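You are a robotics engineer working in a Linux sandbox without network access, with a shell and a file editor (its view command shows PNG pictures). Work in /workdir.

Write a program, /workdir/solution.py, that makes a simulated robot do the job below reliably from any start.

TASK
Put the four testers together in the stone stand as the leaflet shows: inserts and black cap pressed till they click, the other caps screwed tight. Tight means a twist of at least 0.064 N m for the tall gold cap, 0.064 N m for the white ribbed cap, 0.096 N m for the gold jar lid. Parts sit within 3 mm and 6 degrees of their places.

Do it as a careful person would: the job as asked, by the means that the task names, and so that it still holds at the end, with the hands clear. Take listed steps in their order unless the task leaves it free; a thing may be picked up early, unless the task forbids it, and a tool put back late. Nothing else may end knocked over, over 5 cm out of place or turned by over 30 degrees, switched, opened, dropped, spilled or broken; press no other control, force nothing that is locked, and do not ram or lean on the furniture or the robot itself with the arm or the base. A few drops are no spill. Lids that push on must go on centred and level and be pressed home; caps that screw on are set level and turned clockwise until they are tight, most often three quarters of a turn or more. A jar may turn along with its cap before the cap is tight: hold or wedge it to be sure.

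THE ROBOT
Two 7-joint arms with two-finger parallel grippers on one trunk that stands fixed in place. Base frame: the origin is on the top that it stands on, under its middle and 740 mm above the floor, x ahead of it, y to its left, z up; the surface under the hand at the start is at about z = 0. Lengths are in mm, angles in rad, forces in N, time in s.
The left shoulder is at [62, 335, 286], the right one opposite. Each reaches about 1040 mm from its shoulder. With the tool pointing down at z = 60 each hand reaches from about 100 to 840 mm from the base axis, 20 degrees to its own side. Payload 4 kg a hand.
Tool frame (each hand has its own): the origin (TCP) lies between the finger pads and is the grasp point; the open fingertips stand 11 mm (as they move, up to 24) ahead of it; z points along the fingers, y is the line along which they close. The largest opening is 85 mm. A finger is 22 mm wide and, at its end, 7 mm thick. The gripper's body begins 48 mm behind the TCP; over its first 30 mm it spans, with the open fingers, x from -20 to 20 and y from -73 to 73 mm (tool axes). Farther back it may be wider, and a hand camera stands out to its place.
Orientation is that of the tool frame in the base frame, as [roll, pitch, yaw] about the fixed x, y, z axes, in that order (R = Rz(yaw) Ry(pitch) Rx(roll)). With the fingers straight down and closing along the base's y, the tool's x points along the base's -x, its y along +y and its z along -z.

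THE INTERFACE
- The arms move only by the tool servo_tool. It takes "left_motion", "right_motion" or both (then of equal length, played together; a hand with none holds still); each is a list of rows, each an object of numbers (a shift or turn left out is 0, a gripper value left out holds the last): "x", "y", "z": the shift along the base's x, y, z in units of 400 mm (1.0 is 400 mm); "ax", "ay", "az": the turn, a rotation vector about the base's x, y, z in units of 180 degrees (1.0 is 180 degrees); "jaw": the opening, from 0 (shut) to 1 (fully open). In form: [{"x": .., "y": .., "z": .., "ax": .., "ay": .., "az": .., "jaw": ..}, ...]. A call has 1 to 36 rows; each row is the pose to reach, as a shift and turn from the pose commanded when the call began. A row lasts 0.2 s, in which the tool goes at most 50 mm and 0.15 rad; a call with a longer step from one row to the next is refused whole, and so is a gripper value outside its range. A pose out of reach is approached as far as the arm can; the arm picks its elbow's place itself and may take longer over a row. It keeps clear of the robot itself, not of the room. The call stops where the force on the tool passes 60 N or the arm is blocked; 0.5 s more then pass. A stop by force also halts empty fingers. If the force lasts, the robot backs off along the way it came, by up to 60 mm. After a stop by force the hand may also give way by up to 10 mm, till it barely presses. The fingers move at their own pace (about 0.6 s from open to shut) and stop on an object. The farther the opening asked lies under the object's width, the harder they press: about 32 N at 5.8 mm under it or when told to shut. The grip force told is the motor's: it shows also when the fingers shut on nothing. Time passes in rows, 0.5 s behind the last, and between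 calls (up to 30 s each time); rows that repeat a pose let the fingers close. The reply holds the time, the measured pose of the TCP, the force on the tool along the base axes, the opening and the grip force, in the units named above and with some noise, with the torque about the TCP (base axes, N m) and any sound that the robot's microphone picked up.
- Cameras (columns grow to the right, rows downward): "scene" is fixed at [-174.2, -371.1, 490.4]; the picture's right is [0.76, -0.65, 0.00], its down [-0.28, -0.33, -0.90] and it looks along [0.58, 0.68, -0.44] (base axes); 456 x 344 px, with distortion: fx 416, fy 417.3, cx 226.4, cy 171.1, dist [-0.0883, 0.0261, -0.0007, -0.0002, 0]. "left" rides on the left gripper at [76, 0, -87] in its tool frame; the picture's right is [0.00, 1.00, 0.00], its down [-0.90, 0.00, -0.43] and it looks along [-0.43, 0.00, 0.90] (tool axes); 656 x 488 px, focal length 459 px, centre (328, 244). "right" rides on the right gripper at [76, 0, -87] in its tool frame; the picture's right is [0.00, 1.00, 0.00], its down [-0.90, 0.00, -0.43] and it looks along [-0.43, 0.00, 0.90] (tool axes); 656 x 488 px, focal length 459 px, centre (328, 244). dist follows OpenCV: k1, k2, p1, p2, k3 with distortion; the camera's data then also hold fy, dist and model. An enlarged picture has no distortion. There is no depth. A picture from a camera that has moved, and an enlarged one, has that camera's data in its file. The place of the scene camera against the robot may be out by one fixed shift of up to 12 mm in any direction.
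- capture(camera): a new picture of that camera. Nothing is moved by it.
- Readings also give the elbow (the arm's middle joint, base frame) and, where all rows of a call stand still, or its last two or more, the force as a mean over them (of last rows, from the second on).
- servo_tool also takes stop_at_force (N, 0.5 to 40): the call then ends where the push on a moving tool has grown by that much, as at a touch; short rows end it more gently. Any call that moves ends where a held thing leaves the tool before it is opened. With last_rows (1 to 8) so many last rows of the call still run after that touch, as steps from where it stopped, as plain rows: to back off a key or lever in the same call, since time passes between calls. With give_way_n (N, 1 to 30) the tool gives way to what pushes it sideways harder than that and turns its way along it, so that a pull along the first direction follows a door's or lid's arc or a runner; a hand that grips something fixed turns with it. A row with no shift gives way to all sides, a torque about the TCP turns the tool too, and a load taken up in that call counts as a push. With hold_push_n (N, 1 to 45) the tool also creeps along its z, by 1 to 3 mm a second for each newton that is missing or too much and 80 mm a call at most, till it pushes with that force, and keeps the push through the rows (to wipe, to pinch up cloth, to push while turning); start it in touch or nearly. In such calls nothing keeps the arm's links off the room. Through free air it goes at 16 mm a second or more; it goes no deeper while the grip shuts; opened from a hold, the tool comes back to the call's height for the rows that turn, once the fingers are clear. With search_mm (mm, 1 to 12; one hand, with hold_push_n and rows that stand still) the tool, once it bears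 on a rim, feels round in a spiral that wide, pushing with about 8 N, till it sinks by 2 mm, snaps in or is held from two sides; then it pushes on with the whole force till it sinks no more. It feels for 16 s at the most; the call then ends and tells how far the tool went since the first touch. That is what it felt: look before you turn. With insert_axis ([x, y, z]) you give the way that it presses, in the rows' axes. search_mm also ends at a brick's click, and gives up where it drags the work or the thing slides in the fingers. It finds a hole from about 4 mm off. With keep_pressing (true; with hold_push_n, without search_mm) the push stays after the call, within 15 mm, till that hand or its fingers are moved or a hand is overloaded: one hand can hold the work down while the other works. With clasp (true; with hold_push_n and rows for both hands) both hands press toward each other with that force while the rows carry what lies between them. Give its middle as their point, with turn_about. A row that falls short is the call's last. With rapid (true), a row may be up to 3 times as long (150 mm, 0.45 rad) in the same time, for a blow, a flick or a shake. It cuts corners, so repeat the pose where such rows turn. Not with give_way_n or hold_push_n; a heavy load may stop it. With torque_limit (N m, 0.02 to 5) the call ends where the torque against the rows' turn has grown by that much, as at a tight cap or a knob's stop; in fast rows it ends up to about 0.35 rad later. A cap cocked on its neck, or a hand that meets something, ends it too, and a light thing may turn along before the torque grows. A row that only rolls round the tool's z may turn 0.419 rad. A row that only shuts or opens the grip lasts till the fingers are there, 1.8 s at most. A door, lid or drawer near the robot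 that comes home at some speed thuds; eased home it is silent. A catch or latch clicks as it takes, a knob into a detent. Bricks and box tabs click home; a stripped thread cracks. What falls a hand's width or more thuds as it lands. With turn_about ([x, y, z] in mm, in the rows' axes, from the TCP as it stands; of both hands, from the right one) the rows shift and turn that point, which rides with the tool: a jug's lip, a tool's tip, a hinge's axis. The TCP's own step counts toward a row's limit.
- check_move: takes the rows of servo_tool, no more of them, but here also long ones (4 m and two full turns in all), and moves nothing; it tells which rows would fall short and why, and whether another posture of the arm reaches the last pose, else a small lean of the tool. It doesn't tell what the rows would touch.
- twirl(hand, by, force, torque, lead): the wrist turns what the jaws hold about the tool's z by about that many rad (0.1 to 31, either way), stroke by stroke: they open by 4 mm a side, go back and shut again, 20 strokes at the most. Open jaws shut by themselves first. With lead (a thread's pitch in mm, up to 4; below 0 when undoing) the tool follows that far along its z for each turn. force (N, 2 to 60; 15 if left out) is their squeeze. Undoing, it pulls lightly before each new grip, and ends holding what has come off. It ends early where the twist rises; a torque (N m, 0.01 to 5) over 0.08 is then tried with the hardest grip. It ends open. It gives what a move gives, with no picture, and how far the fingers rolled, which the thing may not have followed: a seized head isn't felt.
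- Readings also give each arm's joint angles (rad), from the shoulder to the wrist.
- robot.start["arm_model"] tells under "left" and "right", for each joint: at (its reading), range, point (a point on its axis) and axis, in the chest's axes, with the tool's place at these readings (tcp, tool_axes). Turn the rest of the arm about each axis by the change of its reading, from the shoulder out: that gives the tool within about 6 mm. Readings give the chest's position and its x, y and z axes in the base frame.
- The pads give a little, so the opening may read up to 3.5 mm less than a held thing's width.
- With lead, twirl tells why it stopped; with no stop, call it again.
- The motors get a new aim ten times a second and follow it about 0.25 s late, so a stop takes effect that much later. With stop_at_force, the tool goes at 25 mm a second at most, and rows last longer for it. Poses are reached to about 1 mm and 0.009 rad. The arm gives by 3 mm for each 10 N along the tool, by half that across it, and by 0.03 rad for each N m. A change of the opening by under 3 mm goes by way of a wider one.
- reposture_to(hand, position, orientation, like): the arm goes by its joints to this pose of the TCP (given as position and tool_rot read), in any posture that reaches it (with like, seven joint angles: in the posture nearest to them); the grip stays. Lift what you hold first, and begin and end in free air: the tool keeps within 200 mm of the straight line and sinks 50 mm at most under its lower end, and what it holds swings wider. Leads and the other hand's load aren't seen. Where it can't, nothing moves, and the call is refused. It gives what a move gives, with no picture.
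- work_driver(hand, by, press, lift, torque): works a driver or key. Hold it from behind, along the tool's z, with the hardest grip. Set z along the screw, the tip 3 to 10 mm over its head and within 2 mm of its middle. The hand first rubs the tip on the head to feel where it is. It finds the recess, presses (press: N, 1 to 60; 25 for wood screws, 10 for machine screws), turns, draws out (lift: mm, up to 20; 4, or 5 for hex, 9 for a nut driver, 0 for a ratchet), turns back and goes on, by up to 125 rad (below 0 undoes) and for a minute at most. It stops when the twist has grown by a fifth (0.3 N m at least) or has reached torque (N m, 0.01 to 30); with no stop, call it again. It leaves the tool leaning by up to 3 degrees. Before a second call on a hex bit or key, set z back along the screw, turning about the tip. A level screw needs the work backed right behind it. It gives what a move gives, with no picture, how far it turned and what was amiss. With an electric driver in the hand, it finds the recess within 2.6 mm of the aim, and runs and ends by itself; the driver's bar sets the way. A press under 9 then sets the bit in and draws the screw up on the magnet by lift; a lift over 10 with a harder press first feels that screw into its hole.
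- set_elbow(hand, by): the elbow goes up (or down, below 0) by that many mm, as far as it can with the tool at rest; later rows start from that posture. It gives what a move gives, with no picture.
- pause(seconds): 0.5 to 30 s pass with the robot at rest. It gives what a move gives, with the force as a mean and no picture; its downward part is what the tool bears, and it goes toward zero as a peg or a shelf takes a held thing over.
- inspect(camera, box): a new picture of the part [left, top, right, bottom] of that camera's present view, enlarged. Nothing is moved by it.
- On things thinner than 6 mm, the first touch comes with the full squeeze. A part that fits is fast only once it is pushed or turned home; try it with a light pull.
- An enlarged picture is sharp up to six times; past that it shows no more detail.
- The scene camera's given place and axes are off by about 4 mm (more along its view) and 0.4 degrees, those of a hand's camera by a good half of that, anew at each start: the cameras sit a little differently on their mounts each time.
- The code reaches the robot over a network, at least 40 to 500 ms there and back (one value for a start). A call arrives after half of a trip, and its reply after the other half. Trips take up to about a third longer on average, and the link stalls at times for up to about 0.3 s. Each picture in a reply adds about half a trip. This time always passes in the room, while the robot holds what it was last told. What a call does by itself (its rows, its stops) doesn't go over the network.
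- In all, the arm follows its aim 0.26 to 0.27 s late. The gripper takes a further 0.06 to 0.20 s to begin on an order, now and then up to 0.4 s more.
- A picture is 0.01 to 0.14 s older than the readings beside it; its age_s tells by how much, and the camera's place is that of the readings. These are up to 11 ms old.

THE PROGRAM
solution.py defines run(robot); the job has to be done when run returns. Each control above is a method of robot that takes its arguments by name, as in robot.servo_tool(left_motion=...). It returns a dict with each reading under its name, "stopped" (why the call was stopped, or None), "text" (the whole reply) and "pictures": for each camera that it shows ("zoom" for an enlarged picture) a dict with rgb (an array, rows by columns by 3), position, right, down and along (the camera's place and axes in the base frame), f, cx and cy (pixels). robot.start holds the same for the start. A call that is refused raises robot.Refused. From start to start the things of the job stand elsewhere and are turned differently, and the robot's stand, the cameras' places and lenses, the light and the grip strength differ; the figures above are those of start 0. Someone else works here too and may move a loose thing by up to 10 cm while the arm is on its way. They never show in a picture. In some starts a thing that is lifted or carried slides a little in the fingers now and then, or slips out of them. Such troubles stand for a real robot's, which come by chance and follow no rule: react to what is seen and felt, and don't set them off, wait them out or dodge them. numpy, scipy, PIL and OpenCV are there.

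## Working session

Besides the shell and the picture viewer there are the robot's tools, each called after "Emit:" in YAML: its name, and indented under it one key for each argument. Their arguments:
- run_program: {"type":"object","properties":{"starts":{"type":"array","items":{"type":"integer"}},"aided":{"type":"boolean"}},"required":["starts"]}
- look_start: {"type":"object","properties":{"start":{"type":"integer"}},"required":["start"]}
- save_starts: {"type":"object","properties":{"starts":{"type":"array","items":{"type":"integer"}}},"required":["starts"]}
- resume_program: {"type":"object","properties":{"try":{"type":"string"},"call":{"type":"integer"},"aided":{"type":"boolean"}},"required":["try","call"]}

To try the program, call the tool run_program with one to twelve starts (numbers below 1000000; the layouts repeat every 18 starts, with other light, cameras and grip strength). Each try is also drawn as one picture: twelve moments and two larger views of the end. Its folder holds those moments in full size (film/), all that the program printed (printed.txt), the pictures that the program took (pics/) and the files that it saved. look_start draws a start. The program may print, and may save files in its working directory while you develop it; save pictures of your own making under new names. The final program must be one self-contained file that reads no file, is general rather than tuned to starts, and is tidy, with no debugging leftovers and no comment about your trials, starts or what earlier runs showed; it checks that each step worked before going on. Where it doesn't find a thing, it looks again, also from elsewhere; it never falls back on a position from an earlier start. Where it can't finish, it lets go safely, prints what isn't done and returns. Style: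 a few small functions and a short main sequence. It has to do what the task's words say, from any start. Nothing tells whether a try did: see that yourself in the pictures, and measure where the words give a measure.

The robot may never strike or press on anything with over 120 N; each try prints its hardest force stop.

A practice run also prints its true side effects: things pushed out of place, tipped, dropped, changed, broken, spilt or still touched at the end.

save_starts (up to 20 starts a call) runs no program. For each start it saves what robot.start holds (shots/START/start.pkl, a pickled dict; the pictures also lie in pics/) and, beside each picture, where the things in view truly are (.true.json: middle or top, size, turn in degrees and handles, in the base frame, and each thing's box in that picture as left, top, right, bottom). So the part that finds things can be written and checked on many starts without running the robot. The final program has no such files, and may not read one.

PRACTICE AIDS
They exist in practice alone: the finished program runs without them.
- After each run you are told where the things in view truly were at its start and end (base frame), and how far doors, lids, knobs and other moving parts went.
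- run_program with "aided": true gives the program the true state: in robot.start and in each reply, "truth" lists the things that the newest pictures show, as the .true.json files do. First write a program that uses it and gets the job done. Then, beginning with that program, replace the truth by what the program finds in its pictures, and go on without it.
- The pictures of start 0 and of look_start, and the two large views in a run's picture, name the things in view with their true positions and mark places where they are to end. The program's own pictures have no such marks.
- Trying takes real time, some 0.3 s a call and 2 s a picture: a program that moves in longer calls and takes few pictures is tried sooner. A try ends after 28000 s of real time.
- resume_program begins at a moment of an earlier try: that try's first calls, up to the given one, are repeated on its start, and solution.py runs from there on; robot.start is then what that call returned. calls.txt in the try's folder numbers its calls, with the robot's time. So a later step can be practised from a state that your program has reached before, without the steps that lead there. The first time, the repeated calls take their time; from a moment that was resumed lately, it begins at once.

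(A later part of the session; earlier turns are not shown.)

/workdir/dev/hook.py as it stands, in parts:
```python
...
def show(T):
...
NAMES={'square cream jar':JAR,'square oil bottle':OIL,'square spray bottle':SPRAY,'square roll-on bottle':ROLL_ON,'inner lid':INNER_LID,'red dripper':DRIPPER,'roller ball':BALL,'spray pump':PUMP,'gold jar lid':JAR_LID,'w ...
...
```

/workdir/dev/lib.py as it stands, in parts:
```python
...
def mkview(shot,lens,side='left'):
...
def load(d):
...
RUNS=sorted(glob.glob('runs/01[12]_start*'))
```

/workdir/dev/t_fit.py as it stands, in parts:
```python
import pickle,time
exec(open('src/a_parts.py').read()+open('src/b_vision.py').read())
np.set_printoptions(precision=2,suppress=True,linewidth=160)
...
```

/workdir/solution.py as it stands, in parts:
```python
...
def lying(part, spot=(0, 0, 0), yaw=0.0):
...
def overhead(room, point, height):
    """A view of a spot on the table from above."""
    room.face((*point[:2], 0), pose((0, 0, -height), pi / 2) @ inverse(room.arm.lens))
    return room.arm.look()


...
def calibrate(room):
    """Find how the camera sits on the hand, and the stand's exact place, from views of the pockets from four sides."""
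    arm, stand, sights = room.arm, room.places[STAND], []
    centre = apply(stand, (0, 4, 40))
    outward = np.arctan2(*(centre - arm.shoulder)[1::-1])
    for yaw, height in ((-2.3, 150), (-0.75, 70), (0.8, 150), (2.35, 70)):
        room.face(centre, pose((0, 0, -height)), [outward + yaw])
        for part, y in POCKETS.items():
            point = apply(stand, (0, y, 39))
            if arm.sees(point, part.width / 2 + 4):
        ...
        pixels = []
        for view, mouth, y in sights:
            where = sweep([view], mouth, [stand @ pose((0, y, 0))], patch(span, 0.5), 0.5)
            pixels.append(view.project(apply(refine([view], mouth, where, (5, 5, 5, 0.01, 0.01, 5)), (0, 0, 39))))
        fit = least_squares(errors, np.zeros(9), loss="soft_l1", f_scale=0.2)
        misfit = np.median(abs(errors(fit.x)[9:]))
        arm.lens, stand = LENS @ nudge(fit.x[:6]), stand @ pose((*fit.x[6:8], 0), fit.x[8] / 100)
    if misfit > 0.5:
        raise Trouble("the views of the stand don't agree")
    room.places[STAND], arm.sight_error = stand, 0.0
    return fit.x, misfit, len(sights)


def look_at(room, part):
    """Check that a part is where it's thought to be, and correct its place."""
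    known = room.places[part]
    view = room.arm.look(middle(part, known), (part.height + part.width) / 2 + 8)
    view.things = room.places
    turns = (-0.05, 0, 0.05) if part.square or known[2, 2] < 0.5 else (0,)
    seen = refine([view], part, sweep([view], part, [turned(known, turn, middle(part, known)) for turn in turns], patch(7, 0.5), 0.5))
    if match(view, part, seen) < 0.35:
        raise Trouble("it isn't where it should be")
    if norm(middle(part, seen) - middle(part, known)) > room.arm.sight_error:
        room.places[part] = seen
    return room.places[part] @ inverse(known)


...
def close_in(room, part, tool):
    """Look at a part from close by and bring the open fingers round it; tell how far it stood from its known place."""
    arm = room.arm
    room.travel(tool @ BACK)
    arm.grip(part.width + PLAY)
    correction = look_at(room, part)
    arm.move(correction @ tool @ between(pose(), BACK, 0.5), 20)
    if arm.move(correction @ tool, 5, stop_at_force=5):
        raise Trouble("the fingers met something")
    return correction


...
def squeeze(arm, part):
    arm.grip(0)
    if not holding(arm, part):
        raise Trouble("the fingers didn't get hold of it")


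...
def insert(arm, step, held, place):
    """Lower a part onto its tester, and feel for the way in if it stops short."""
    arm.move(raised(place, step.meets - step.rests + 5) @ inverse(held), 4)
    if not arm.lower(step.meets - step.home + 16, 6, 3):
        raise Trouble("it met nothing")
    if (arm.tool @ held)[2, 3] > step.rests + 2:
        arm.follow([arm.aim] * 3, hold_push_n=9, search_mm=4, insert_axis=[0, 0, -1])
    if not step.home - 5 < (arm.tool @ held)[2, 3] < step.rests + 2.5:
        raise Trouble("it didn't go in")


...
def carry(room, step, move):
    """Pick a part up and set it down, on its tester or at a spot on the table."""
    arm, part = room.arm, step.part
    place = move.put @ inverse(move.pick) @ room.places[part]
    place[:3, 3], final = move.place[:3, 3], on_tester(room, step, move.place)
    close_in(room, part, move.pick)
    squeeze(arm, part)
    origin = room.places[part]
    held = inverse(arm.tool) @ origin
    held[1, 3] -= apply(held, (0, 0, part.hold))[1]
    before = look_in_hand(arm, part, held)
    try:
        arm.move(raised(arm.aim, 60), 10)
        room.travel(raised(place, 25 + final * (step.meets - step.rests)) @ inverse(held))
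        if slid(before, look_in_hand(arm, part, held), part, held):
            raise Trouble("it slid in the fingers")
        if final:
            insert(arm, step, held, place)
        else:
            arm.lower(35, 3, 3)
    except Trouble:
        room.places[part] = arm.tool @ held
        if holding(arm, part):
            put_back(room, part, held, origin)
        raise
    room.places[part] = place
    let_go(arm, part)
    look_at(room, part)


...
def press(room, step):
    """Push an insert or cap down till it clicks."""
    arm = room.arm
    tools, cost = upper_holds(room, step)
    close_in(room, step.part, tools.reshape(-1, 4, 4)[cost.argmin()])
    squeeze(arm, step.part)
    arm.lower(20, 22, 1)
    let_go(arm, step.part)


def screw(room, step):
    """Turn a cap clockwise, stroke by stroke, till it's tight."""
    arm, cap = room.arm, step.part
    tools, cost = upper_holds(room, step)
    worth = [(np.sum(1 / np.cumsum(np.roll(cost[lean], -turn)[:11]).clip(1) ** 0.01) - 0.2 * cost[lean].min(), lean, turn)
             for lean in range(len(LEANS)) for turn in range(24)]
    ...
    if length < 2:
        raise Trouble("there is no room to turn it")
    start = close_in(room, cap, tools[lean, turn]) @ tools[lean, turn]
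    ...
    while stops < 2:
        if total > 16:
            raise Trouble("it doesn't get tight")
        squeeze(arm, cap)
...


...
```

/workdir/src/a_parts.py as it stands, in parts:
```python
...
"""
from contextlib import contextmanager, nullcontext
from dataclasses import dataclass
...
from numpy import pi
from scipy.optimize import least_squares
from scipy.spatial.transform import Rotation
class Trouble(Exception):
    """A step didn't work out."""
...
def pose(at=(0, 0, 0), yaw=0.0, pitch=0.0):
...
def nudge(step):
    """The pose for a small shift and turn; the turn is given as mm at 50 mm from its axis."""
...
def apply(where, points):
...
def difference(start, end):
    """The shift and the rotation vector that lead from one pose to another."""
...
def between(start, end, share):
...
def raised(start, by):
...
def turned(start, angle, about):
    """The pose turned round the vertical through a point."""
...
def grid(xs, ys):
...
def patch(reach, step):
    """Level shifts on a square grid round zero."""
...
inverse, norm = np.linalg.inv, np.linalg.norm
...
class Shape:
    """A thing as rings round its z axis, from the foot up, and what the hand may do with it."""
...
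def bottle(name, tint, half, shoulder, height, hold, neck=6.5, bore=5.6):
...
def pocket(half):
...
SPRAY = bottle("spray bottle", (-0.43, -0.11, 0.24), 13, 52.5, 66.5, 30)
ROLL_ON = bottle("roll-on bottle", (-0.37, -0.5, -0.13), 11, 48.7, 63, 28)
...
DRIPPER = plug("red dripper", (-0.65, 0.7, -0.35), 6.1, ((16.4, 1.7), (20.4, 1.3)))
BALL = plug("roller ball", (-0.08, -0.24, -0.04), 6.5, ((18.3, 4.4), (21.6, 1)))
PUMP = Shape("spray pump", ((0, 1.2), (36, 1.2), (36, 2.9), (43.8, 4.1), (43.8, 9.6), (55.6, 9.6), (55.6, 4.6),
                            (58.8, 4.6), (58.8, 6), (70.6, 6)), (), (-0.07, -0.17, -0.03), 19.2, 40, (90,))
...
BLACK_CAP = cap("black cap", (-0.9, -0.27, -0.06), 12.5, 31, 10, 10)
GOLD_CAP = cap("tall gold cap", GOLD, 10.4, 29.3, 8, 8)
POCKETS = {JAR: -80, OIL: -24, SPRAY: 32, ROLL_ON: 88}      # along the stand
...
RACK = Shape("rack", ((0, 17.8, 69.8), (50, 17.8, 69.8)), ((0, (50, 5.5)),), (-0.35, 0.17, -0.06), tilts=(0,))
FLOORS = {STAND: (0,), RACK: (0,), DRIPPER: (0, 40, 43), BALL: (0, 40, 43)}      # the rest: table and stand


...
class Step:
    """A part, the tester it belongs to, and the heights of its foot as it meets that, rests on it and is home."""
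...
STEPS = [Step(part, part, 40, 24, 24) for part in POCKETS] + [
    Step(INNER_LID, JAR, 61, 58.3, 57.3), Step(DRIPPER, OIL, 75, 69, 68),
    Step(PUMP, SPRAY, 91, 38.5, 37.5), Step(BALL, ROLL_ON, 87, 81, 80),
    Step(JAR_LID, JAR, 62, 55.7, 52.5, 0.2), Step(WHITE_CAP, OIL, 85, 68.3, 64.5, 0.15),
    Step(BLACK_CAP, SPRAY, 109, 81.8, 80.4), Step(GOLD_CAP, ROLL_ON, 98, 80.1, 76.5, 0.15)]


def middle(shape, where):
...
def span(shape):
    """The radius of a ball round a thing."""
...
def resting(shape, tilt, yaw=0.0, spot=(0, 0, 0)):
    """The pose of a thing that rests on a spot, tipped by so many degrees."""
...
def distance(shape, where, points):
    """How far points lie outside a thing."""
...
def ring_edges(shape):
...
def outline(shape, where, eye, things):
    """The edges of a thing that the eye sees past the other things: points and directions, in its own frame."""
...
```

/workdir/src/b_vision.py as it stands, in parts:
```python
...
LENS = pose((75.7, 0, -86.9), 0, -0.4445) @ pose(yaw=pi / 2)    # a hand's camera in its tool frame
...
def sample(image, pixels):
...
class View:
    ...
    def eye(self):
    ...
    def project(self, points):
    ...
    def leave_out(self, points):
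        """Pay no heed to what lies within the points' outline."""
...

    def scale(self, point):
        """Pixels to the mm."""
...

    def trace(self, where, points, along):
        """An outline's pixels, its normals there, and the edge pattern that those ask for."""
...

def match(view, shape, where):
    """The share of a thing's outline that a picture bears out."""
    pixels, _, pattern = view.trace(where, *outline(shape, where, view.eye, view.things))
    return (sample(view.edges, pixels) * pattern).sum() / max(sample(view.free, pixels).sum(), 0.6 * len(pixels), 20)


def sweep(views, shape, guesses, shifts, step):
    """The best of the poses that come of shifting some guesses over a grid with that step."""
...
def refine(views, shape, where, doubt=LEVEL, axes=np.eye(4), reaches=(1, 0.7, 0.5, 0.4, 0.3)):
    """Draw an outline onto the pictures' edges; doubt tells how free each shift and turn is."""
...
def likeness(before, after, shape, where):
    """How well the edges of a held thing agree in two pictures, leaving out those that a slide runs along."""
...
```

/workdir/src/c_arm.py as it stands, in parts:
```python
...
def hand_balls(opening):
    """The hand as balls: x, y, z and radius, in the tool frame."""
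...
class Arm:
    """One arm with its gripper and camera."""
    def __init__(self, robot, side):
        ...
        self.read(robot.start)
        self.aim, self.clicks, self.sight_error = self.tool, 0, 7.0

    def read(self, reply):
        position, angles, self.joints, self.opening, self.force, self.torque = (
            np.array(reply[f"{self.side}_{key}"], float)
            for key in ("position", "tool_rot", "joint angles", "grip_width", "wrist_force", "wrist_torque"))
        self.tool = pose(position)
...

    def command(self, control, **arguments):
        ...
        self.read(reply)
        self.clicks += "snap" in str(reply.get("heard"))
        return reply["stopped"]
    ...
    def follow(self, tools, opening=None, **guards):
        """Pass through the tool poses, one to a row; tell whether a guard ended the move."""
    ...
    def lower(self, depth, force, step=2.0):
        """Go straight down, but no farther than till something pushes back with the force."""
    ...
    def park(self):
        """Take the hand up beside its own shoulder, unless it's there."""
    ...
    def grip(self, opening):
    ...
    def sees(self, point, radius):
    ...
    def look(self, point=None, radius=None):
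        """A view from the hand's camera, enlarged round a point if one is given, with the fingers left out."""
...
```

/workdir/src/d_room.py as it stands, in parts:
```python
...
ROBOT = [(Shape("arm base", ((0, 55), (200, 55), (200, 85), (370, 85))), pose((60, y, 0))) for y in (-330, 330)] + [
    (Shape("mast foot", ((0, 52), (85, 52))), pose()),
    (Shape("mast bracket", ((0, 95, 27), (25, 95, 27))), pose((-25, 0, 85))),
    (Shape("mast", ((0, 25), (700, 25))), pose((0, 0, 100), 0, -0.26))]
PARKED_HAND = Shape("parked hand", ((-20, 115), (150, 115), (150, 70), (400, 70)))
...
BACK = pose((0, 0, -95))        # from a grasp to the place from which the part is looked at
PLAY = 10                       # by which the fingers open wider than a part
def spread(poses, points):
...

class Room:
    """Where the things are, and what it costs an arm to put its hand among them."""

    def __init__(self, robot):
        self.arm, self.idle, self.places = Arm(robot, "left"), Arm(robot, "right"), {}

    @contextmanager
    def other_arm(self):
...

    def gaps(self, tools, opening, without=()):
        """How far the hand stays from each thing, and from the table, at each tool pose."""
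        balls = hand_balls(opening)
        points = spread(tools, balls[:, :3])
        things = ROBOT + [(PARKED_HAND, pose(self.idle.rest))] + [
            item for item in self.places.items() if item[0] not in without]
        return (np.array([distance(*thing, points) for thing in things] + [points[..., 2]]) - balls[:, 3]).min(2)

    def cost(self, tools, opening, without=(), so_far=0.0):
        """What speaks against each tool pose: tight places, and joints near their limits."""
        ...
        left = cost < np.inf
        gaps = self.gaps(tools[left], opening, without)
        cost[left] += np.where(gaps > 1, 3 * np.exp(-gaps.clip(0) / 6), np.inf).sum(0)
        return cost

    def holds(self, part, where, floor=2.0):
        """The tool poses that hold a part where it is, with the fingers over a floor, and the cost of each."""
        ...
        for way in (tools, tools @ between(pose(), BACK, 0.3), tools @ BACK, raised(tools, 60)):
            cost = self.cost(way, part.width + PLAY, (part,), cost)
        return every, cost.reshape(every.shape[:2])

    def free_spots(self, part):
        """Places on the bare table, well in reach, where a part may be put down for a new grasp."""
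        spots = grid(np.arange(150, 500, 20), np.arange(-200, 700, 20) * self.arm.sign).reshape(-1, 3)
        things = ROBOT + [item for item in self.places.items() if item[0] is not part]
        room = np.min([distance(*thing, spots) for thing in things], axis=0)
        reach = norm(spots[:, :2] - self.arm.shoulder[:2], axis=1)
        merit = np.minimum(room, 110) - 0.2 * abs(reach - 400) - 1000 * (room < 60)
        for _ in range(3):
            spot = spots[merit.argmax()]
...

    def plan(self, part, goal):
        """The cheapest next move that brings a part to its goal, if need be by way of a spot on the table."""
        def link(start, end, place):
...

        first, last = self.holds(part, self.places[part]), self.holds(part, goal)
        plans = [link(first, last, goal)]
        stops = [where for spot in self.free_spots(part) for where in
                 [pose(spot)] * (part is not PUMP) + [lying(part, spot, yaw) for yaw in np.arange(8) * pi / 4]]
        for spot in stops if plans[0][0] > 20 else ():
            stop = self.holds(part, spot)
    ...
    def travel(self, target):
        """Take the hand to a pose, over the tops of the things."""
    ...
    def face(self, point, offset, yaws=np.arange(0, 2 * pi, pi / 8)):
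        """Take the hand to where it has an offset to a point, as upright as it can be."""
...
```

View /workdir/tmp/m.png

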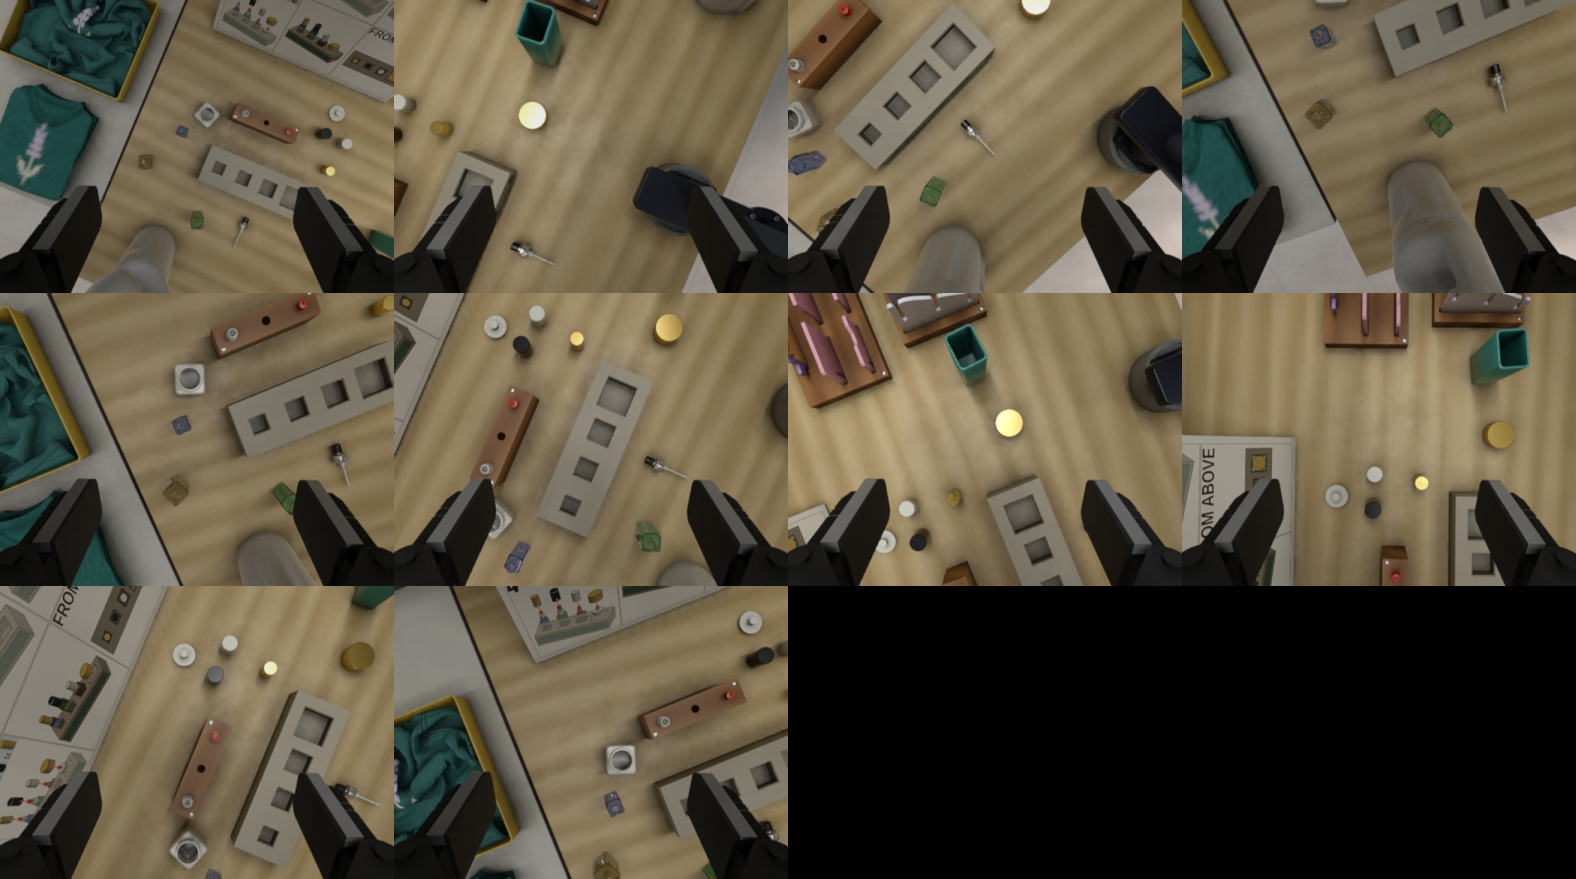

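```bash
cd /workdir; cp -r src tmp/src_v12; python - <<'E'
import re
def sub(f,a,b):
    s=open(f).read(); assert s.count(a)==1,(f,a,s.count(a)); open(f,'w').write(s.replace(a,b))
A,B,C,D='src/a_parts.py','src/b_vision.py','src/c_arm.py','src/d_room.py'
sub(A,'from contextlib import contextmanager, nullcontext','from contextlib import contextmanager, nullcontext, suppress')
sub(A,'from scipy.optimize import','from scipy.ndimage import distance_transform_edt\nfrom scipy.optimize import')
sub(A,'''FLOORS = {STAND: (0,), RACK: (0,), DRIPPER: (0, 40, 43), BALL: (0, 40, 43)}      # the rest: table and stand
''','''RACKED = {DRIPPER: 43, BALL: 43}        # the heights at which things stand in the rack
''')
sub(A,'''    Step(BLACK_CAP, SPRAY, 109, 81.8, 80.4), Step(GOLD_CAP, ROLL_ON, 98, 80.1, 76.5, 0.15)]
''','''    Step(BLACK_CAP, SPRAY, 109, 81.8, 80.4), Step(GOLD_CAP, ROLL_ON, 98, 80.1, 76.5, 0.15)]
STEP_OF = {step.part: step for step in STEPS}
''')
sub(B,'''def match(view, shape, where):
    """The share of a thing's outline that a picture bears out."""
    pixels, _, pattern = view.trace(where, *outline(shape, where, view.eye, view.things))
    return (sample(view.edges, pixels) * pattern).sum() / max(sample(view.free, pixels).sum(), 0.6 * len(pixels), 20)
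''','''def support(views, shape, where):
    """How many points of a thing's outline the pictures bear out, and how many they should show."""
    borne = shown = 0
    for view in views:
        pixels, _, pattern = view.trace(where, *outline(shape, where, view.eye, view.things))
        borne += (sample(view.edges, pixels) * pattern).sum()
        shown += max(sample(view.free, pixels).sum(), 0.6 * len(pixels), 20)
    return borne, shown


def match(views, shape, where):
    return np.divide(*support(views, shape, where))
''')
sub(B,'''    def scale(self, point):''','''    def shows(self, points):
        return sample(self.free, self.project(points)) > 0.99

    def tints(self, points):
        """The colours at some points: lightness, red over blue, and green over both."""
        return sample(self.colour, self.project(points)) @ np.array([[2, 6, -3], [2, 0, 6], [2, -6, -3]]) / 6

    def scale(self, point):''')
sub(C,'''        self.aim, self.clicks, self.sight_error = self.tool, 0, 7.0
''','''        self.aim, self.sight_error = self.tool, 7.0
        self.clicked, self.screwed = False, 0.0         # in the present step
''')
sub(C,'''        position, angles, self.joints, self.opening, self.force, self.torque = (
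            np.array(reply[f"{self.side}_{key}"], float)
            for key in ("position", "tool_rot", "joint angles", "grip_width", "wrist_force", "wrist_torque"))''',
'''        position, angles, self.joints, self.opening, self.squeeze = (
            np.array(reply[f"{self.side}_{key}"], float)
            for key in ("position", "tool_rot", "joint angles", "grip_width", "finger_force"))''')
sub(C,'self.clicks += "snap" in','self.clicked |= "snap" in')
sub(D,'''class Room:
    """Where the things are, and what it costs an arm to put its hand among them."""

    def __init__(self, robot):
        self.arm, self.idle, self.places = Arm(robot, "left"), Arm(robot, "right"), {}
''','''class Table:
    """Where the table has been seen bare; whatever else covers it counts as clutter."""
    cells = grid(np.arange(-400, 1000, 5), np.arange(-800, 1200, 5))

    def __init__(self):
        self.tint, self.bare = None, np.zeros(self.cells.shape[:2], np.uint8)
        self.margins = np.full(self.bare.shape, 99, np.float32)

    def update(self, views, things):
        for view in views:
            odd = cv2.blur((view.tints(self.cells) - self.tint) / (0.7, 0.2, 0.05), (2, 2))
            plain = view.shows(self.cells) & (norm(odd, axis=2) < 1)
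            self.bare |= cv2.morphologyEx(plain.astype(np.uint8), cv2.MORPH_OPEN, np.ones((4, 4)))
        for shape, where in things:
            self.bare |= distance(shape, where, self.cells + (0, 0, max(5, where[2, 3]))) < 20
        bare = cv2.morphologyEx(self.bare, cv2.MORPH_CLOSE, np.ones((3, 3)))
        self.margins = np.float32(5 * (distance_transform_edt(bare) - distance_transform_edt(1 - bare)))

    def gaps(self, points):
        """How far points lie from the clutter, which is taken to rise from 130 mm at its edge to 280 mm."""
        margin, z = sample(self.margins, (points - self.cells[0, 0])[..., :2] / 5), points[..., 2]
        return np.max([margin, 0.7 * (margin + z - 130), z - 280], axis=0)


class Room:
    """Where the things are, and what it costs an arm to put its hand among them."""

    def __init__(self, robot):
        self.arm, self.idle, self.table = Arm(robot, "left"), Arm(robot, "right"), Table()
        self.places, self.lost = {}, {}

    def things(self, without=None):
        return ROBOT + [thing for thing in self.places.items() if thing[0] is not without]

    def lose(self, part):
        """Stop relying on a part's place, but keep it as the one to search from."""
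        if part in self.places:
            self.lost[part] = self.places.pop(part)

    def seat(self, part):
        step = STEP_OF[part]
        return self.places[STAND] @ pose((0, POCKETS[step.tester], step.rests))

    def seated(self, part, where):
        return norm(middle(part, where) - middle(part, self.seat(part))) < 3 and where[2, 2] > 0.99
''')
sub(D,'''    def gaps(self, tools, opening, without=()):
        """How far the hand stays from each thing, and from the table, at each tool pose."""
        balls = hand_balls(opening)
        points = spread(tools, balls[:, :3])
        things = ROBOT + [(PARKED_HAND, pose(self.idle.rest))] + [
            item for item in self.places.items() if item[0] not in without]
        return (np.array([distance(*thing, points) for thing in things] + [points[..., 2]]) - balls[:, 3]).min(2)

    def cost(self, tools, opening, without=(), so_far=0.0):''','''    def gaps(self, tools, opening, without=None):
        """How far the hand stays from each thing, the table and last the clutter, at each tool pose."""
        balls = hand_balls(opening)
        points = spread(tools, balls[:, :3])
        gaps = [distance(*thing, points) for thing in self.things(without) + [(PARKED_HAND, pose(self.idle.rest))]]
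        return (np.array(gaps + [points[..., 2], self.table.gaps(points)]) - balls[:, 3]).min(2)

    def cost(self, tools, opening, without=None, so_far=0.0):''')
sub(D,'''        gaps = self.gaps(tools[left], opening, without)
        cost[left] += np.where(gaps > 1, 3 * np.exp(-gaps.clip(0) / 6), np.inf).sum(0)
''','''        if left.any():
            gaps = self.gaps(tools[left], opening, without)
            tight = np.where(gaps > 0, 3 * np.exp(-abs(gaps) / 6), 3 - gaps / 2).sum(0)
            cost[left] += np.where(gaps[:-1].min(0) > 1, tight, np.inf)
''')
sub(D,'part.width + PLAY, (part,), cost)','part.width + PLAY, part, cost)')
sub(D,'''    def free_spots(self, part):''','''    def free_spots(self, part, near):''')
sub(D,'''        things = ROBOT + [item for item in self.places.items() if item[0] is not part]
        room = np.min([distance(*thing, spots) for thing in things], axis=0)
        reach = norm(spots[:, :2] - self.arm.shoulder[:2], axis=1)
        merit = np.minimum(room, 110) - 0.2 * abs(reach - 400) - 1000 * (room < 60)
''','''        room = np.min([distance(*thing, spots) for thing in self.things(part)] + [self.table.gaps(spots)], axis=0)
        reach, way = (norm((spots - point)[:, :2], axis=1) for point in (self.arm.shoulder, near[:3, 3]))
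        merit = np.minimum(room, 110) - 0.2 * abs(reach - 400) - 0.05 * way - 1000 * (room < 55)
''')
sub(D,'''    def plan(self, part, goal):
        """The cheapest next move that brings a part to its goal, if need be by way of a spot on the table."""''','''    def plan(self, part):
        """The cheapest next move that brings a part to its seat, if need be by way of a spot on the table."""''')
sub(D,'''        first, last = self.holds(part, self.places[part]), self.holds(part, goal)
        plans = [link(first, last, goal)]
        stops = [where for spot in self.free_spots(part) for where in
                 [pose(spot)] * (part is not PUMP) + [lying(part, spot, yaw) for yaw in np.arange(8) * pi / 4]]
''','''        first, last = self.holds(part, self.places[part]), self.holds(part, self.seat(part))
        plans = [link(first, last, self.seat(part))]
        stops = [resting(part, tilt, yaw, spot) for spot in self.free_spots(part, self.places[part])
                 for tilt in part.tilts[:2] for yaw in np.arange(8 if tilt else 1) * pi / 4]
''')
E
cat > src/e_find.py <<'E'
# ---------------------------------------------------------------- finding things

class Layers:
    """The edges of several views from above, laid onto level layers over the table in cells of 2 mm."""

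    def __init__(self, views):
        eyes = np.array([view.eye for view in views])
        self.views, self.made, self.fields = views, {}, []
        self.corner = (eyes[:, :2] - 0.7 * eyes[:, 2:]).min(0)
        self.size = (((eyes[:, :2] + 0.7 * eyes[:, 2:]).max(0) - self.corner) / 2).astype(int)
        for view in views:
            edges = cv2.GaussianBlur(view.edges, (0, 0), view.focal / view.eye[2]) @ (1, -1j)
            edges *= np.exp(2j * np.arctan2(view.camera[1, 0], view.camera[0, 0]))
            self.fields.append(np.dstack([edges.real, edges.imag, view.free]).astype(np.float32))

    def layer(self, x, y, z):
        """The mean edges on a layer, shifted by some cells."""
        if z not in self.made:
            total = 0
            for view, field in zip(self.views, self.fields):
                rays = view.camera[:3, :3].T @ np.c_[2 * np.eye(3, 2), np.r_[self.corner, 2 * z] - view.eye]
                warp = np.vstack([view.focal * rays[:2] + np.outer(view.centre, rays[2]), rays[2]])
                total += cv2.warpPerspective(field, warp, self.size, flags=cv2.INTER_LINEAR | cv2.WARP_INVERSE_MAP)
            mean = total.T[:2] / total.T[2].clip(min(len(self.views), 2))
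            self.made[z] = np.ascontiguousarray(np.pad(mean, ((0, 0), (70, 70), (70, 70))))
        return self.made[z][:, 70 + x:, 70 + y:][:, :self.size[0], :self.size[1]]

    def likely(self, shape, tilt, floor, count):
        """The poses, resting at a tilt on a floor, in which a thing's outline from above fits best."""
        yaws = np.arange(0, 2 * pi, 4 / span(shape)) if shape.square or tilt % 180 else [0]
        best, best_yaw = np.zeros((2, *self.size), np.float32)
        for yaw in yaws:
            where, score = resting(shape, tilt, yaw, (0, 0, floor)), np.zeros_like(best)
            points, along = outline(shape, where, (0, 0, 3000), {})
            skip = len(points) // 70 + 1
            points, along = apply(where, points[::skip]), along[::skip] @ where[:2, :3].T @ (1, 1j)
            for cell, pattern in zip((points / 2).round().astype(int), -along ** 2 / len(along)):
                for edges, weight in zip(self.layer(*cell), (pattern.real, pattern.imag)):
                    cv2.scaleAdd(edges, weight, score, score)
            best_yaw[score > best], best = yaw, np.maximum(best, score)
        for _ in range(count):
            x, y = np.unravel_index(best.argmax(), best.shape)
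            yield resting(shape, tilt, best_yaw[x, y], (*self.corner + (2 * x, 2 * y), floor))
            cv2.circle(best, (int(y), int(x)), 6, -1, -1)


def off_colour(room, views, shape, where):
    """By how many of its usual spreads the colour at a place differs from that of a thing."""
    if not shape.tint:
        return 0.0
    tints = [np.median(view.tints(0.7 * apply(where, outline(shape, where, view.eye, {})[0])
                                  + 0.3 * middle(shape, where)), 0) for view in views]
    return norm((np.median(tints, 0) - room.table.tint - shape.tint) / (0.45, 0.25, 0.12))


def vacant(room, shape, where):
    return all(distance(*thing, middle(shape, where)) > 2 for thing in room.things())


def sightings(room, layers, shape, ways):
    """The poses that a thing may have, resting in one of some ways, each with its score and the best first."""
    found = []
    for tilt, floor in ways:
        for where in layers.likely(shape, tilt, floor, 25):
            views = [view for view in layers.views if view.shows(middle(shape, where)[None])]
            borne = floor == 0 or min(distance(base, room.places[base], where[:3, 3])
                                      for base in (STAND, RACK) if base in room.places) < shape.height
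            if views and borne and vacant(room, shape, where) and off_colour(room, views, shape, where) < 2.5:
                where = refine(views, shape, where, reaches=(3, 2, 1.5, 1))
                found.append((match(views, shape, where) - 0.12 * off_colour(room, views, shape, where), shape, where))
    return sorted(found, key=lambda sighting: -sighting[0])


def overhead(room, point, height):
    """A view of a spot on the table from above."""
    room.face((*point[:2], 0), pose((0, 0, -height), pi / 2) @ inverse(room.arm.lens))
    view = room.arm.look()
    for shape, where in ROBOT:
        view.leave_out(apply(where, np.vstack([points for points, _ in ring_edges(shape)])))
    return view


def survey(room, centre, xs, ys):
    """Views from above of the spots on a grid round a centre, as far as they are in reach."""
    views = []
    for row, x in enumerate(xs):
        for y in ys[::(-1) ** row]:
            with suppress(Trouble):
                views.append(overhead(room, centre[:3, 3] + (x, y, 0), 430))
    if not views:
        raise Trouble("the hand can't look over the table")
    return views


def calibrate(room):
    """Find how the camera sits on the hand, and the stand's exact place, from views of the pockets from four sides."""
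    arm, stand, sights = room.arm, room.places[STAND], []
    centre = apply(stand, (0, 4, 40))
    outward = np.arctan2(*(centre - arm.shoulder)[1::-1])
    for yaw, height in ((-2.3, 150), (-0.75, 70), (0.8, 150), (2.35, 70)):
        room.face(centre, pose((0, 0, -height)), [outward + yaw])
        for part, y in POCKETS.items():
            point = apply(stand, (0, y, 39))
            if arm.sees(point, part.width / 2 + 4):
                mouth = pocket(part.width / 2)
                sights.append((arm.look(point, part.width / 2 + 12), Shape("pocket", mouth[:1], ((0, mouth[1]),)), y))

    def errors(x):
        rows = [x[:3] / 15, x[3:6] / 1.5, x[6:] / 1000]
        for (view, _, y), pixel in zip(sights, pixels):
            view.camera, point = view.tool @ LENS @ nudge(x[:6]), apply(stand @ pose((*x[6:8], 0), x[8] / 100), (0, y, 39))
            rows.append((view.project(point) - pixel) / view.scale(point))
        return np.concatenate(rows)

    for reach in (9, 2):
        pixels = []
        for view, mouth, y in sights:
            where = sweep([view], mouth, [stand @ pose((0, y, 0))], patch(reach, 0.5), 0.5)
            pixels.append(view.project(apply(refine([view], mouth, where, (5, 5, 5, 0.01, 0.01, 5)), (0, 0, 39))))
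        fit = least_squares(errors, np.zeros(9), loss="soft_l1", f_scale=0.2)
        misfit = np.median(abs(errors(fit.x)[9:]))
        lens, stand = LENS @ nudge(fit.x[:6]), stand @ pose((*fit.x[6:8], 0), fit.x[8] / 100)
    if misfit > 0.5:
        raise Trouble("the views of the stand don't agree")
    room.places[STAND], arm.lens, arm.sight_error = stand, lens, 0.0


def spot_stand(room, point, height):
    found = sightings(room, Layers([overhead(room, point, height)]), STAND, [(0, 0)])
    if not found or found[0][0] < 0.55:
        raise Trouble("the stand isn't in sight")
    return found[0][2]


def find_stand(room):
    """Look for the stand from high up, then from closer by, and measure its place."""
    for point in product((300, 420), (330, 80, 540)):
        with suppress(Trouble):
            room.places.clear()
            room.places[STAND] = spot_stand(room, spot_stand(room, point, 620)[:3, 3], 450)
            return calibrate(room)
    raise Trouble("the stand wasn't found")


def find_parts(room):
    """Look over the table round the stand for the rack, the parts and the clutter."""
    views = survey(room, room.places[STAND], (-130, 10, 150), (-200, -10, 180))
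    layers, around = Layers(views), patch(200, 10) + room.places[STAND][:3, 3]
    room.table.tint = np.median(np.vstack([view.tints(around)[view.shows(around)] for view in views]), 0)
    for shapes in ([RACK], STEP_OF):
        found = [sighting for shape in shapes
                 for sighting in sightings(room, layers, shape, [(shape.tilts[0], RACKED.get(shape, 0))])]
        for score, shape, where in sorted(found, key=lambda sighting: -sighting[0]):
            if score > 0.25 and shape not in room.places and vacant(room, shape, where):
                room.places[shape] = where
    room.table.update(views, room.things())


def close_view(room, part, where):
    view = room.arm.look(middle(part, where), span(part) + 12)
    view.things = room.places
    return view


def look_at(room, part):
    """Check that a part is where it's thought to be; tell by how much that has to be corrected."""
    known = room.places[part]
    views, loose = [close_view(room, part, known)], not room.seated(part, known)
    guesses = [turned(known, turn, middle(part, known)) for turn in (-0.05, 0, 0.05)]
    seen = refine(views, part, sweep(views, part, guesses, patch(7 if loose else 1.5, 0.5), 0.5))
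    if match(views, part, seen) < 0.35:
        raise Trouble("it isn't where it should be")
    if loose and norm(middle(part, seen) - middle(part, known)) > room.arm.sight_error:
        room.places[part] = seen
    return room.places[part] @ inverse(known)


def examine(room, part, where):
    """Look closely from several sides whether a part is really at a place, and which way round it is."""
    views, centre, seated = [], middle(part, where), room.seated(part, where)
    for yaw in np.arctan2(where[1, 2], where[0, 2]) + np.array([0, pi]):
        with suppress(Trouble):
            room.face(centre, pose((0, 0, -110)), yaw + np.array([-0.6, -0.3, 0, 0.3, 0.6]))
            views.append(close_view(room, part, where))
    guesses = [where] + [turned(where, pi, centre) if abs(where[2, 2]) < 0.9 else
                         where @ pose((0, 0, part.height), 0, pi)] * (not seated)
    if views:
        poses = [refine(views, part, sweep(views, part, [turned(guess, turn, centre) for turn in np.linspace(-0.2, 0.2, 9)],
                                           patch(4, 0.5), 0.5)) for guess in guesses]
        best = max(poses, key=lambda seen: np.dot(support(views, part, seen), (1, -0.35)))
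        if match(views, part, best) > 0.35:
            room.places[part] = where if seated else best
    return part in room.places


def find(room, part):
    """Look for a part where it was last, then round there, then round the stand, ever farther."""
    stand = room.places[STAND]
    last = room.lost.get(part, stand)
    if room.seated(part, last) and examine(room, part, last):
        return
    ways = list(product(part.tilts, (0, STAND.height))) + [(0, RACKED[part])] * 1 if part in RACKED else list(product(part.tilts, (0, STAND.height)))
    for area in ((last, (-80, 80), (-80, 80)), (stand, (-130, 10, 150), (-200, -10, 180)),
                 (stand, (-170, 20, 210), (-400, -230, -60, 110, 280))):
        views = survey(room, *area)
        room.table.update(views, room.things())
        for score, _, where in sightings(room, Layers(views), part, ways)[:3]:
            if score > 0.25 and examine(room, part, where):
                return
    raise Trouble("it's nowhere to be seen")


E
cat > src/f_work.py <<'E'
# ---------------------------------------------------------------- handling

def close_in(room, part, tool):
    """Look at a part from close by and bring the open fingers round it."""
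    arm = room.arm
    room.travel(tool @ BACK)
    arm.grip(part.width + PLAY)
    tool = look_at(room, part) @ tool
    arm.move(tool @ between(pose(), BACK, 0.5), 20)
    if arm.move(tool, 5, stop_at_force=5):
        raise Trouble("the fingers met something")


def holding(arm, part):
    return abs(arm.opening - part.width) < 2.8


def squeeze(arm, part):
    arm.grip(0)
    if not holding(arm, part):
        raise Trouble("the fingers didn't get hold of it")


def let_go(arm, part):
    arm.grip(part.width + PLAY)
    arm.move(arm.aim @ BACK, 25)


def draw_back(arm):
    """Set down whatever a hand holds, open it and take it up."""
    with suppress(Trouble):
        if arm.squeeze > 8 and arm.opening > 2:
            arm.lower(arm.aim[2, 3], 4, 8)
        arm.grip(arm.opening + PLAY)
        arm.move(raised(arm.aim, np.clip(200 - arm.aim[2, 3], 0, 100)), 15)


def look_in_hand(arm, part, held):
    return arm.look(middle(part, arm.tool @ held), (part.height + part.width) / 2 + 8)


def insert(arm, step, held, place):
    """Lower a part onto its tester, and feel for the way in if it stops short."""
    highest = step.rests + np.clip((step.meets - step.rests) / 2, 2, 4)
    arm.move(raised(place, step.meets - step.rests + 5) @ inverse(held), 4)
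    if not arm.lower(step.meets - step.home + 16, 6, 3):
        raise Trouble("it met nothing")
    if (arm.tool @ held)[2, 3] > highest:
        arm.follow([arm.aim] * 3, hold_push_n=9, search_mm=4, insert_axis=[0, 0, -1])
    if not step.home - 5 < (arm.tool @ held)[2, 3] < highest + 0.5:
        raise Trouble("it didn't go in")


def put_back(room, part, held, origin):
    """Set a part down on the table again, turned as it was when it was picked up; tell where it is."""
    arm, centre = room.arm, middle(part, origin) * (1, 1, 0)
    floor = min(distance(part, origin, centre + patch(40, 2)))
    places = np.array([origin] + [pose(spot, yaw) @ pose(-centre - (0, 0, floor)) @ origin for yaw in np.arange(8) * pi / 4
                                  for spot in room.free_spots(part, origin) if floor > 2])
    place = places[(room.cost(places @ inverse(held), part.width + PLAY) + 50 * np.eye(len(places))[0]).argmin()]
    arm.move(raised(arm.aim, 60), 10)
    room.travel(raised(place, 20) @ inverse(held))
    arm.lower(35, 4, 3)
    return place


def carry(room, step, move):
    """Pick a part up and set it down at its next place; if it slides in the fingers or won't go in, put it back."""
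    arm, part, final = room.arm, step.part, room.seated(step.part, move.place)
    place = move.put @ inverse(move.pick) @ room.places[part]
    place[:3, 3] = move.place[:3, 3]
    close_in(room, part, move.pick)
    squeeze(arm, part)
    origin = room.places.pop(part)
    held = inverse(arm.tool) @ origin
    held[1, 3] -= apply(held, (0, 0, part.hold))[1]
    before = look_in_hand(arm, part, held)
    try:
        arm.move(raised(arm.aim, 60), 10)
        room.travel(raised(place, 25 + final * (step.meets - step.rests)) @ inverse(held))
        if likeness(before, look_in_hand(arm, part, held), part, before.tool @ held) < 0.2:
            raise Trouble("it slid in the fingers")
        if final:
            insert(arm, step, held, place)
        else:
            arm.lower(35, 3, 3)
    except Trouble:
        if not holding(arm, part):
            raise
        place = put_back(room, part, held, origin)
    finally:
        room.lost[part] = arm.tool @ held
    room.places[part] = place
    let_go(arm, part)
    look_at(room, part)


def upper_holds(room, step):
    """The ways to hold a part on its tester with the fingers clear of the bottle."""
    return room.holds(step.part, room.places[step.part], STEP_OF[step.tester].home + step.tester.height - 5)


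def press(room, step):
    """Push an insert or cap down till it clicks."""
    arm = room.arm
    tools, cost = upper_holds(room, step)
    close_in(room, step.part, tools.reshape(-1, 4, 4)[cost.argmin()])
    squeeze(arm, step.part)
    for force in (22, 12):
        if not arm.clicked:
            arm.lower(20, force, 1)
    let_go(arm, step.part)


def stroke(room, step):
    """The tool pose from which a cap can be turned farthest, and by how much."""
    tools, cost = upper_holds(room, step)
    lengths = np.arange(11)[:, None, None]
    mean_cost = np.cumsum([np.roll(cost, -length, 1) for length in range(11)], 0) / (lengths + 1)
    length, lean, turn = np.unravel_index((lengths - mean_cost / 3).argmax(), mean_cost.shape)
    if length < 2:
        raise Trouble("there is no room to turn it")
    return tools[lean, turn], length * pi / 12


def screw(room, step):
    """Turn a cap clockwise, stroke by stroke, till the twist has stopped it twice at the same place."""
    arm, cap, axis, stops = room.arm, step.part, room.places[step.part][:3, 3], 0
    start, most = stroke(room, step)
    close_in(room, cap, start)
    while stops < 2:
        if arm.screwed > 6 * pi:
            raise Trouble("it doesn't get tight")
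        squeeze(arm, cap)
        stopped = arm.follow([raised(turned(start, -angle, axis), -0.4 * angle)
                              for angle in np.linspace(0, most, int(most / 0.13) + 2)[1:]], torque_limit=step.twist)
        angle = -difference(start, arm.tool)[1][2]
        arm.screwed, stops = arm.screwed + angle, (stops + 1 if angle < 0.4 else 1) * stopped
        start = raised(start, -0.4 * angle * (arm.screwed < 3 * pi))
        arm.grip(cap.width + PLAY)
        arm.follow([turned(start, -back, axis) for back in np.linspace(angle, 0, int(abs(angle) / 0.13) + 2)[1:]])
    arm.move(arm.aim @ BACK, 25)
    if arm.screwed < 1.5 * pi:
        raise Trouble("it jams before it's home")


def do_step(room, step):
    """Bring a part onto its tester and make it fast; after a mishap, look for it anew and go on from there."""
    part, reason = step.part, "it didn't get home"
    room.arm.clicked, room.arm.screwed = False, 0.0
    for _ in range(16):
        if part not in room.places:
            find(room, part)
        try:
            if not room.seated(part, room.places[part]):
                move = room.plan(part)
                with room.other_arm() if move.arm is room.idle else nullcontext():
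                    carry(room, step, move)
            elif step.twist:
                return screw(room, step)
            elif part is step.tester or room.arm.clicked:
                return
            else:
                press(room, step)
        except Trouble as trouble:
            reason = trouble
            room.lose(part)
            for arm in (room.arm, room.idle):
                draw_back(arm)
    raise Trouble(reason)


def run(robot):
    room, to_do = Room(robot), list(STEPS)
    try:
        find_stand(room)
        find_parts(room)
        for step in STEPS:
            do_step(room, step)
            to_do.remove(step)
        print("The four testers are together.")
    except Trouble as trouble:
        print(f"Stopped at the {to_do[0].part.name}: {trouble}. Not done:", ", ".join(step.part.name for step in to_do))
    for arm in (room.arm, room.idle):
        with suppress(Trouble):
            arm.park()
E
python - <<'E'
def sub(f,a,b):
    s=open(f).read(); assert s.count(a)==1,(f,a,s.count(a)); open(f,'w').write(s.replace(a,b))
sub('/workdir/src/e_find.py','''    ways = list(product(part.tilts, (0, STAND.height))) + [(0, RACKED[part])] * 1 if part in RACKED else list(product(part.tilts, (0, STAND.height)))
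''','''    ways = {(part.tilts[0], RACKED.get(part, 0)), *product(part.tilts, (0, STAND.height))}
''')
E
cat > dev/t_rec.py <<'E'
exec(open('/workdir/dev/lib.py').read())
class R: start=pickle.load(open('shots/0/start.pkl','rb'))
ims=[]
_s=sightings
def sightings(room,layers,shape,ways):
    t0=time.time(); f=_s(room,layers,shape,ways); SEEN[shape]=f,time.time()-t0; return f
for d in RUNS[int(sys.argv[1]):int(sys.argv[2])]:
    sh,tags,lens,tr,stand=load(d); print('==',d); SEEN={}
    room=Room(R); t0=time.time()
    def mk(k,lens):
        v=mkview(sh[k],lens)
        for shape, where in ROBOT: v.leave_out(apply(where, np.vstack([p for p,_ in ring_edges(shape)])))
        return v
    overhead=lambda *a: mk([k for k,t in tags.items() if t[0]=='high'][0],LENS)
    w=spot_stand(room,0,0); print('stand',(w-stand)[:2,3],[round(f[0],2) for f in SEEN[STAND][0][:4]],round(time.time()-t0,1))
    room.places[STAND]=[t for t in tags.values() if t[0]=='cal'][0][2]
    views=[mk(k,lens) for k,t in tags.items() if t[0]=='survey']
    survey=lambda *a: views
    t0=time.time(); find_parts(room); print('t',time.time()-t0)
    for name,part in [('rack',RACK)]+list(NAMES.items()):
        T=tr.get(name); c=stand[:3,3]+(125,35,25) if part is RACK else T and np.array(T['centre'])
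        if c is None: print(name,'no truth',part in room.places); continue
        f=SEEN[part][0]; good=[s for s,_,w in f if norm(middle(part,w)-c)<5]; bad=[s for s,_,w in f if norm(middle(part,w)-c)>=5]
        free=[s for s,_,w in f if vacant(room,part,w)]
        print(f'  {part.name:17s}',(middle(part,room.places[part])-c)[:2].round(1) if part in room.places else 'MISSING',f'true {max(good+[-9]):.2f} false {max(bad+[-9]):.2f} free {max(free+[-9]):.2f} n={len(f)}')
    m=room.table.margins[20:240,80:330]
    ims.append(cv2.resize(np.where(m>0,100+m.clip(0,150),0).astype(np.uint8),None,fx=1.6,fy=1.6,interpolation=0))
ims+=[0*ims[0]]*(5-len(ims))
cv2.imwrite(f'tmp/m{sys.argv[1]}.png',np.hstack(ims))
E
export OMP_NUM_THREADS=1; (python dev/t_rec.py 0 5 > tmp/r0.txt 2>&1 &  python dev/t_rec.py 5 9 > tmp/r1.txt 2>&1; wait); cat tmp/r0.txt tmp/r1.txt
```

```text
== runs/011_start20
stand [ 3.41 -0.76] [np.float64(0.87), np.float64(0.41), np.float64(0.39), np.float64(0.38)] 6.1
Traceback (most recent call last):
  File "/workdir/dev/t_rec.py", line 16, in <module>
    room.places[STAND]=[t for t in tags.values() if t[0]=='cal'][0][2]
                       ~~~~~~~~~~~~~~~~~~~~~~~~~~~~~~~~~~~~~~~~~~~~^^^
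IndexError: tuple index out of range
== runs/012_start24
stand [2.93 2.1 ] [np.float64(0.79), np.float64(0.4), np.float64(0.4), np.float64(0.3)] 5.8
t 27.941062450408936
  rack              [-0.2 -0.4] true 0.77 false 0.45 free 0.45 n=23
  cream jar         [ 0.4 -0.2] true 0.68 false 0.34 free 0.34 n=13
  oil bottle        [-0.3 -0.5] true 0.56 false 0.17 free 0.17 n=9
  spray bottle      [-0.1 -0.3] true 0.59 false 0.08 free 0.08 n=13
  roll-on bottle    [ 0.2 -1. ] true 0.53 false 0.07 free 0.06 n=12
  inner lid         [ 0.1 -1. ] true 0.76 false 0.24 free 0.04 n=10
  red dripper       [-0.1 -0.9] true 0.46 false -9.00 free -9.00 n=1
  roller ball       [ 0.  -0.7] true 0.59 false 0.05 free 0.05 n=2
  spray pump        [ 0.5 -0.7] true 0.49 false 0.20 free 0.20 n=17
  gold jar lid      [-0.2 -0.7] true 0.79 false 0.27 free 0.11 n=11
  white ribbed cap  [-0.1 -1. ] true 0.72 false 0.52 free 0.16 n=9
  black cap         [-0.5 -0.7] true 0.83 false 0.31 free 0.03 n=8
  tall gold cap     [-0.1 -0.5] true 0.75 false 0.15 free 0.11 n=7
== runs/012_start25
stand [-3.78 -1.17] [np.float64(0.85), np.float64(0.46), np.float64(0.36), np.float64(0.35)] 5.2
t 25.553197383880615
  rack              [-0.5 -1.2] true 0.81 false 0.44 free 0.41 n=22
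  cream jar         [-0.3 -1.6] true 0.70 false 0.21 free 0.19 n=14
  oil bottle        [-0.  -1.3] true 0.57 false 0.30 free 0.30 n=9
  spray bottle      [-1.1 -1.7] true 0.61 false 0.12 free 0.12 n=9
  roll-on bottle    [-1.6 -1.4] true 0.52 false 0.04 free 0.04 n=10
  inner lid         [-0.2 -1.8] true 0.78 false 0.25 free 0.25 n=13
  red dripper       [-0.5 -1. ] true 0.55 false -9.00 free -9.00 n=1
  roller ball       [-0.4 -1.3] true 0.66 false 0.08 free 0.08 n=3
  spray pump        [-1.  -1.7] true 0.49 false 0.17 free 0.17 n=16
  gold jar lid      [-1.6 -0.7] true 0.84 false 0.20 free 0.10 n=14
  white ribbed cap  [-0.7 -1.3] true 0.79 false 0.37 free 0.22 n=8
  black cap         [-1.3 -1.1] true 0.80 false 0.25 free 0.19 n=8
  tall gold cap     [-0.3 -1. ] true 0.82 false 0.37 free 0.37 n=6
== runs/012_start26
stand [3.11 2.08] [np.float64(0.85), np.float64(0.37), np.float64(0.37), np.float64(0.36)] 5.2
t 23.124293088912964
  rack              [ 0.1 -0.1] true 0.83 false 0.49 free 0.40 n=22
  cream jar         [ 0.8 -0. ] true 0.77 false 0.28 free 0.28 n=13
  oil bottle        [ 1.1 -0.2] true 0.55 false 0.17 free 0.17 n=5
  spray bottle      [ 0.1 -0.5] true 0.67 false 0.21 free 0.13 n=8
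  roll-on bottle    [ 1.1 -0.4] true 0.59 false 0.12 free 0.05 n=11
  inner lid         [ 0.6 -0.6] true 0.78 false 0.38 free 0.17 n=10
  red dripper       [ 0.2 -0.1] true 0.54 false -9.00 free -9.00 n=1
  roller ball       [ 0.  -0.3] true 0.69 false -9.00 free -9.00 n=1
  spray pump        [ 0.1 -0.7] true 0.49 false 0.18 free 0.18 n=13
  gold jar lid      [ 0.6 -1. ] true 0.85 false 0.30 free 0.09 n=10
  white ribbed cap  [0.1 0.1] true 0.77 false 0.34 free 0.34 n=9
  black cap         [ 0.3 -0.1] true 0.87 false 0.28 free 0.03 n=7
  tall gold cap     [ 1.  -0.2] true 0.84 false 0.16 free 0.12 n=7
== runs/012_start27
stand [-1.99 -0.62] [np.float64(0.84), np.float64(0.41), np.float64(0.4), np.float64(0.38)] 5.2
t 23.441035747528076
  rack              [0.4 0.5] true 0.83 false 0.51 free 0.41 n=21
  cream jar         [0.8 0.3] true 0.66 false 0.26 free 0.26 n=14
  oil bottle        [-0.2 -0.1] true 0.62 false 0.19 free 0.19 n=7
  spray bottle      [-0.1  0.2] true 0.62 false 0.25 free 0.10 n=8
  roll-on bottle    [0.6 1. ] true 0.62 false 0.07 free 0.03 n=12
  inner lid         [0.7 0.1] true 0.84 false 0.29 free 0.03 n=11
  red dripper       [0.6 0. ] true 0.56 false -9.00 free -9.00 n=1
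  roller ball       [0.3 0.1] true 0.67 false -9.00 free -9.00 n=1
  spray pump        [0.5 0.1] true 0.52 false 0.20 free 0.20 n=13
  gold jar lid      [0.5 0.2] true 0.74 false 0.31 free 0.09 n=10
  white ribbed cap  [ 1.  -0.8] true 0.77 false 0.30 free 0.30 n=12
  black cap         [1.1 0.2] true 0.83 false 0.29 free 0.08 n=8
  tall gold cap     [ 1.1 -0. ] true 0.74 false 0.45 free 0.45 n=7
```

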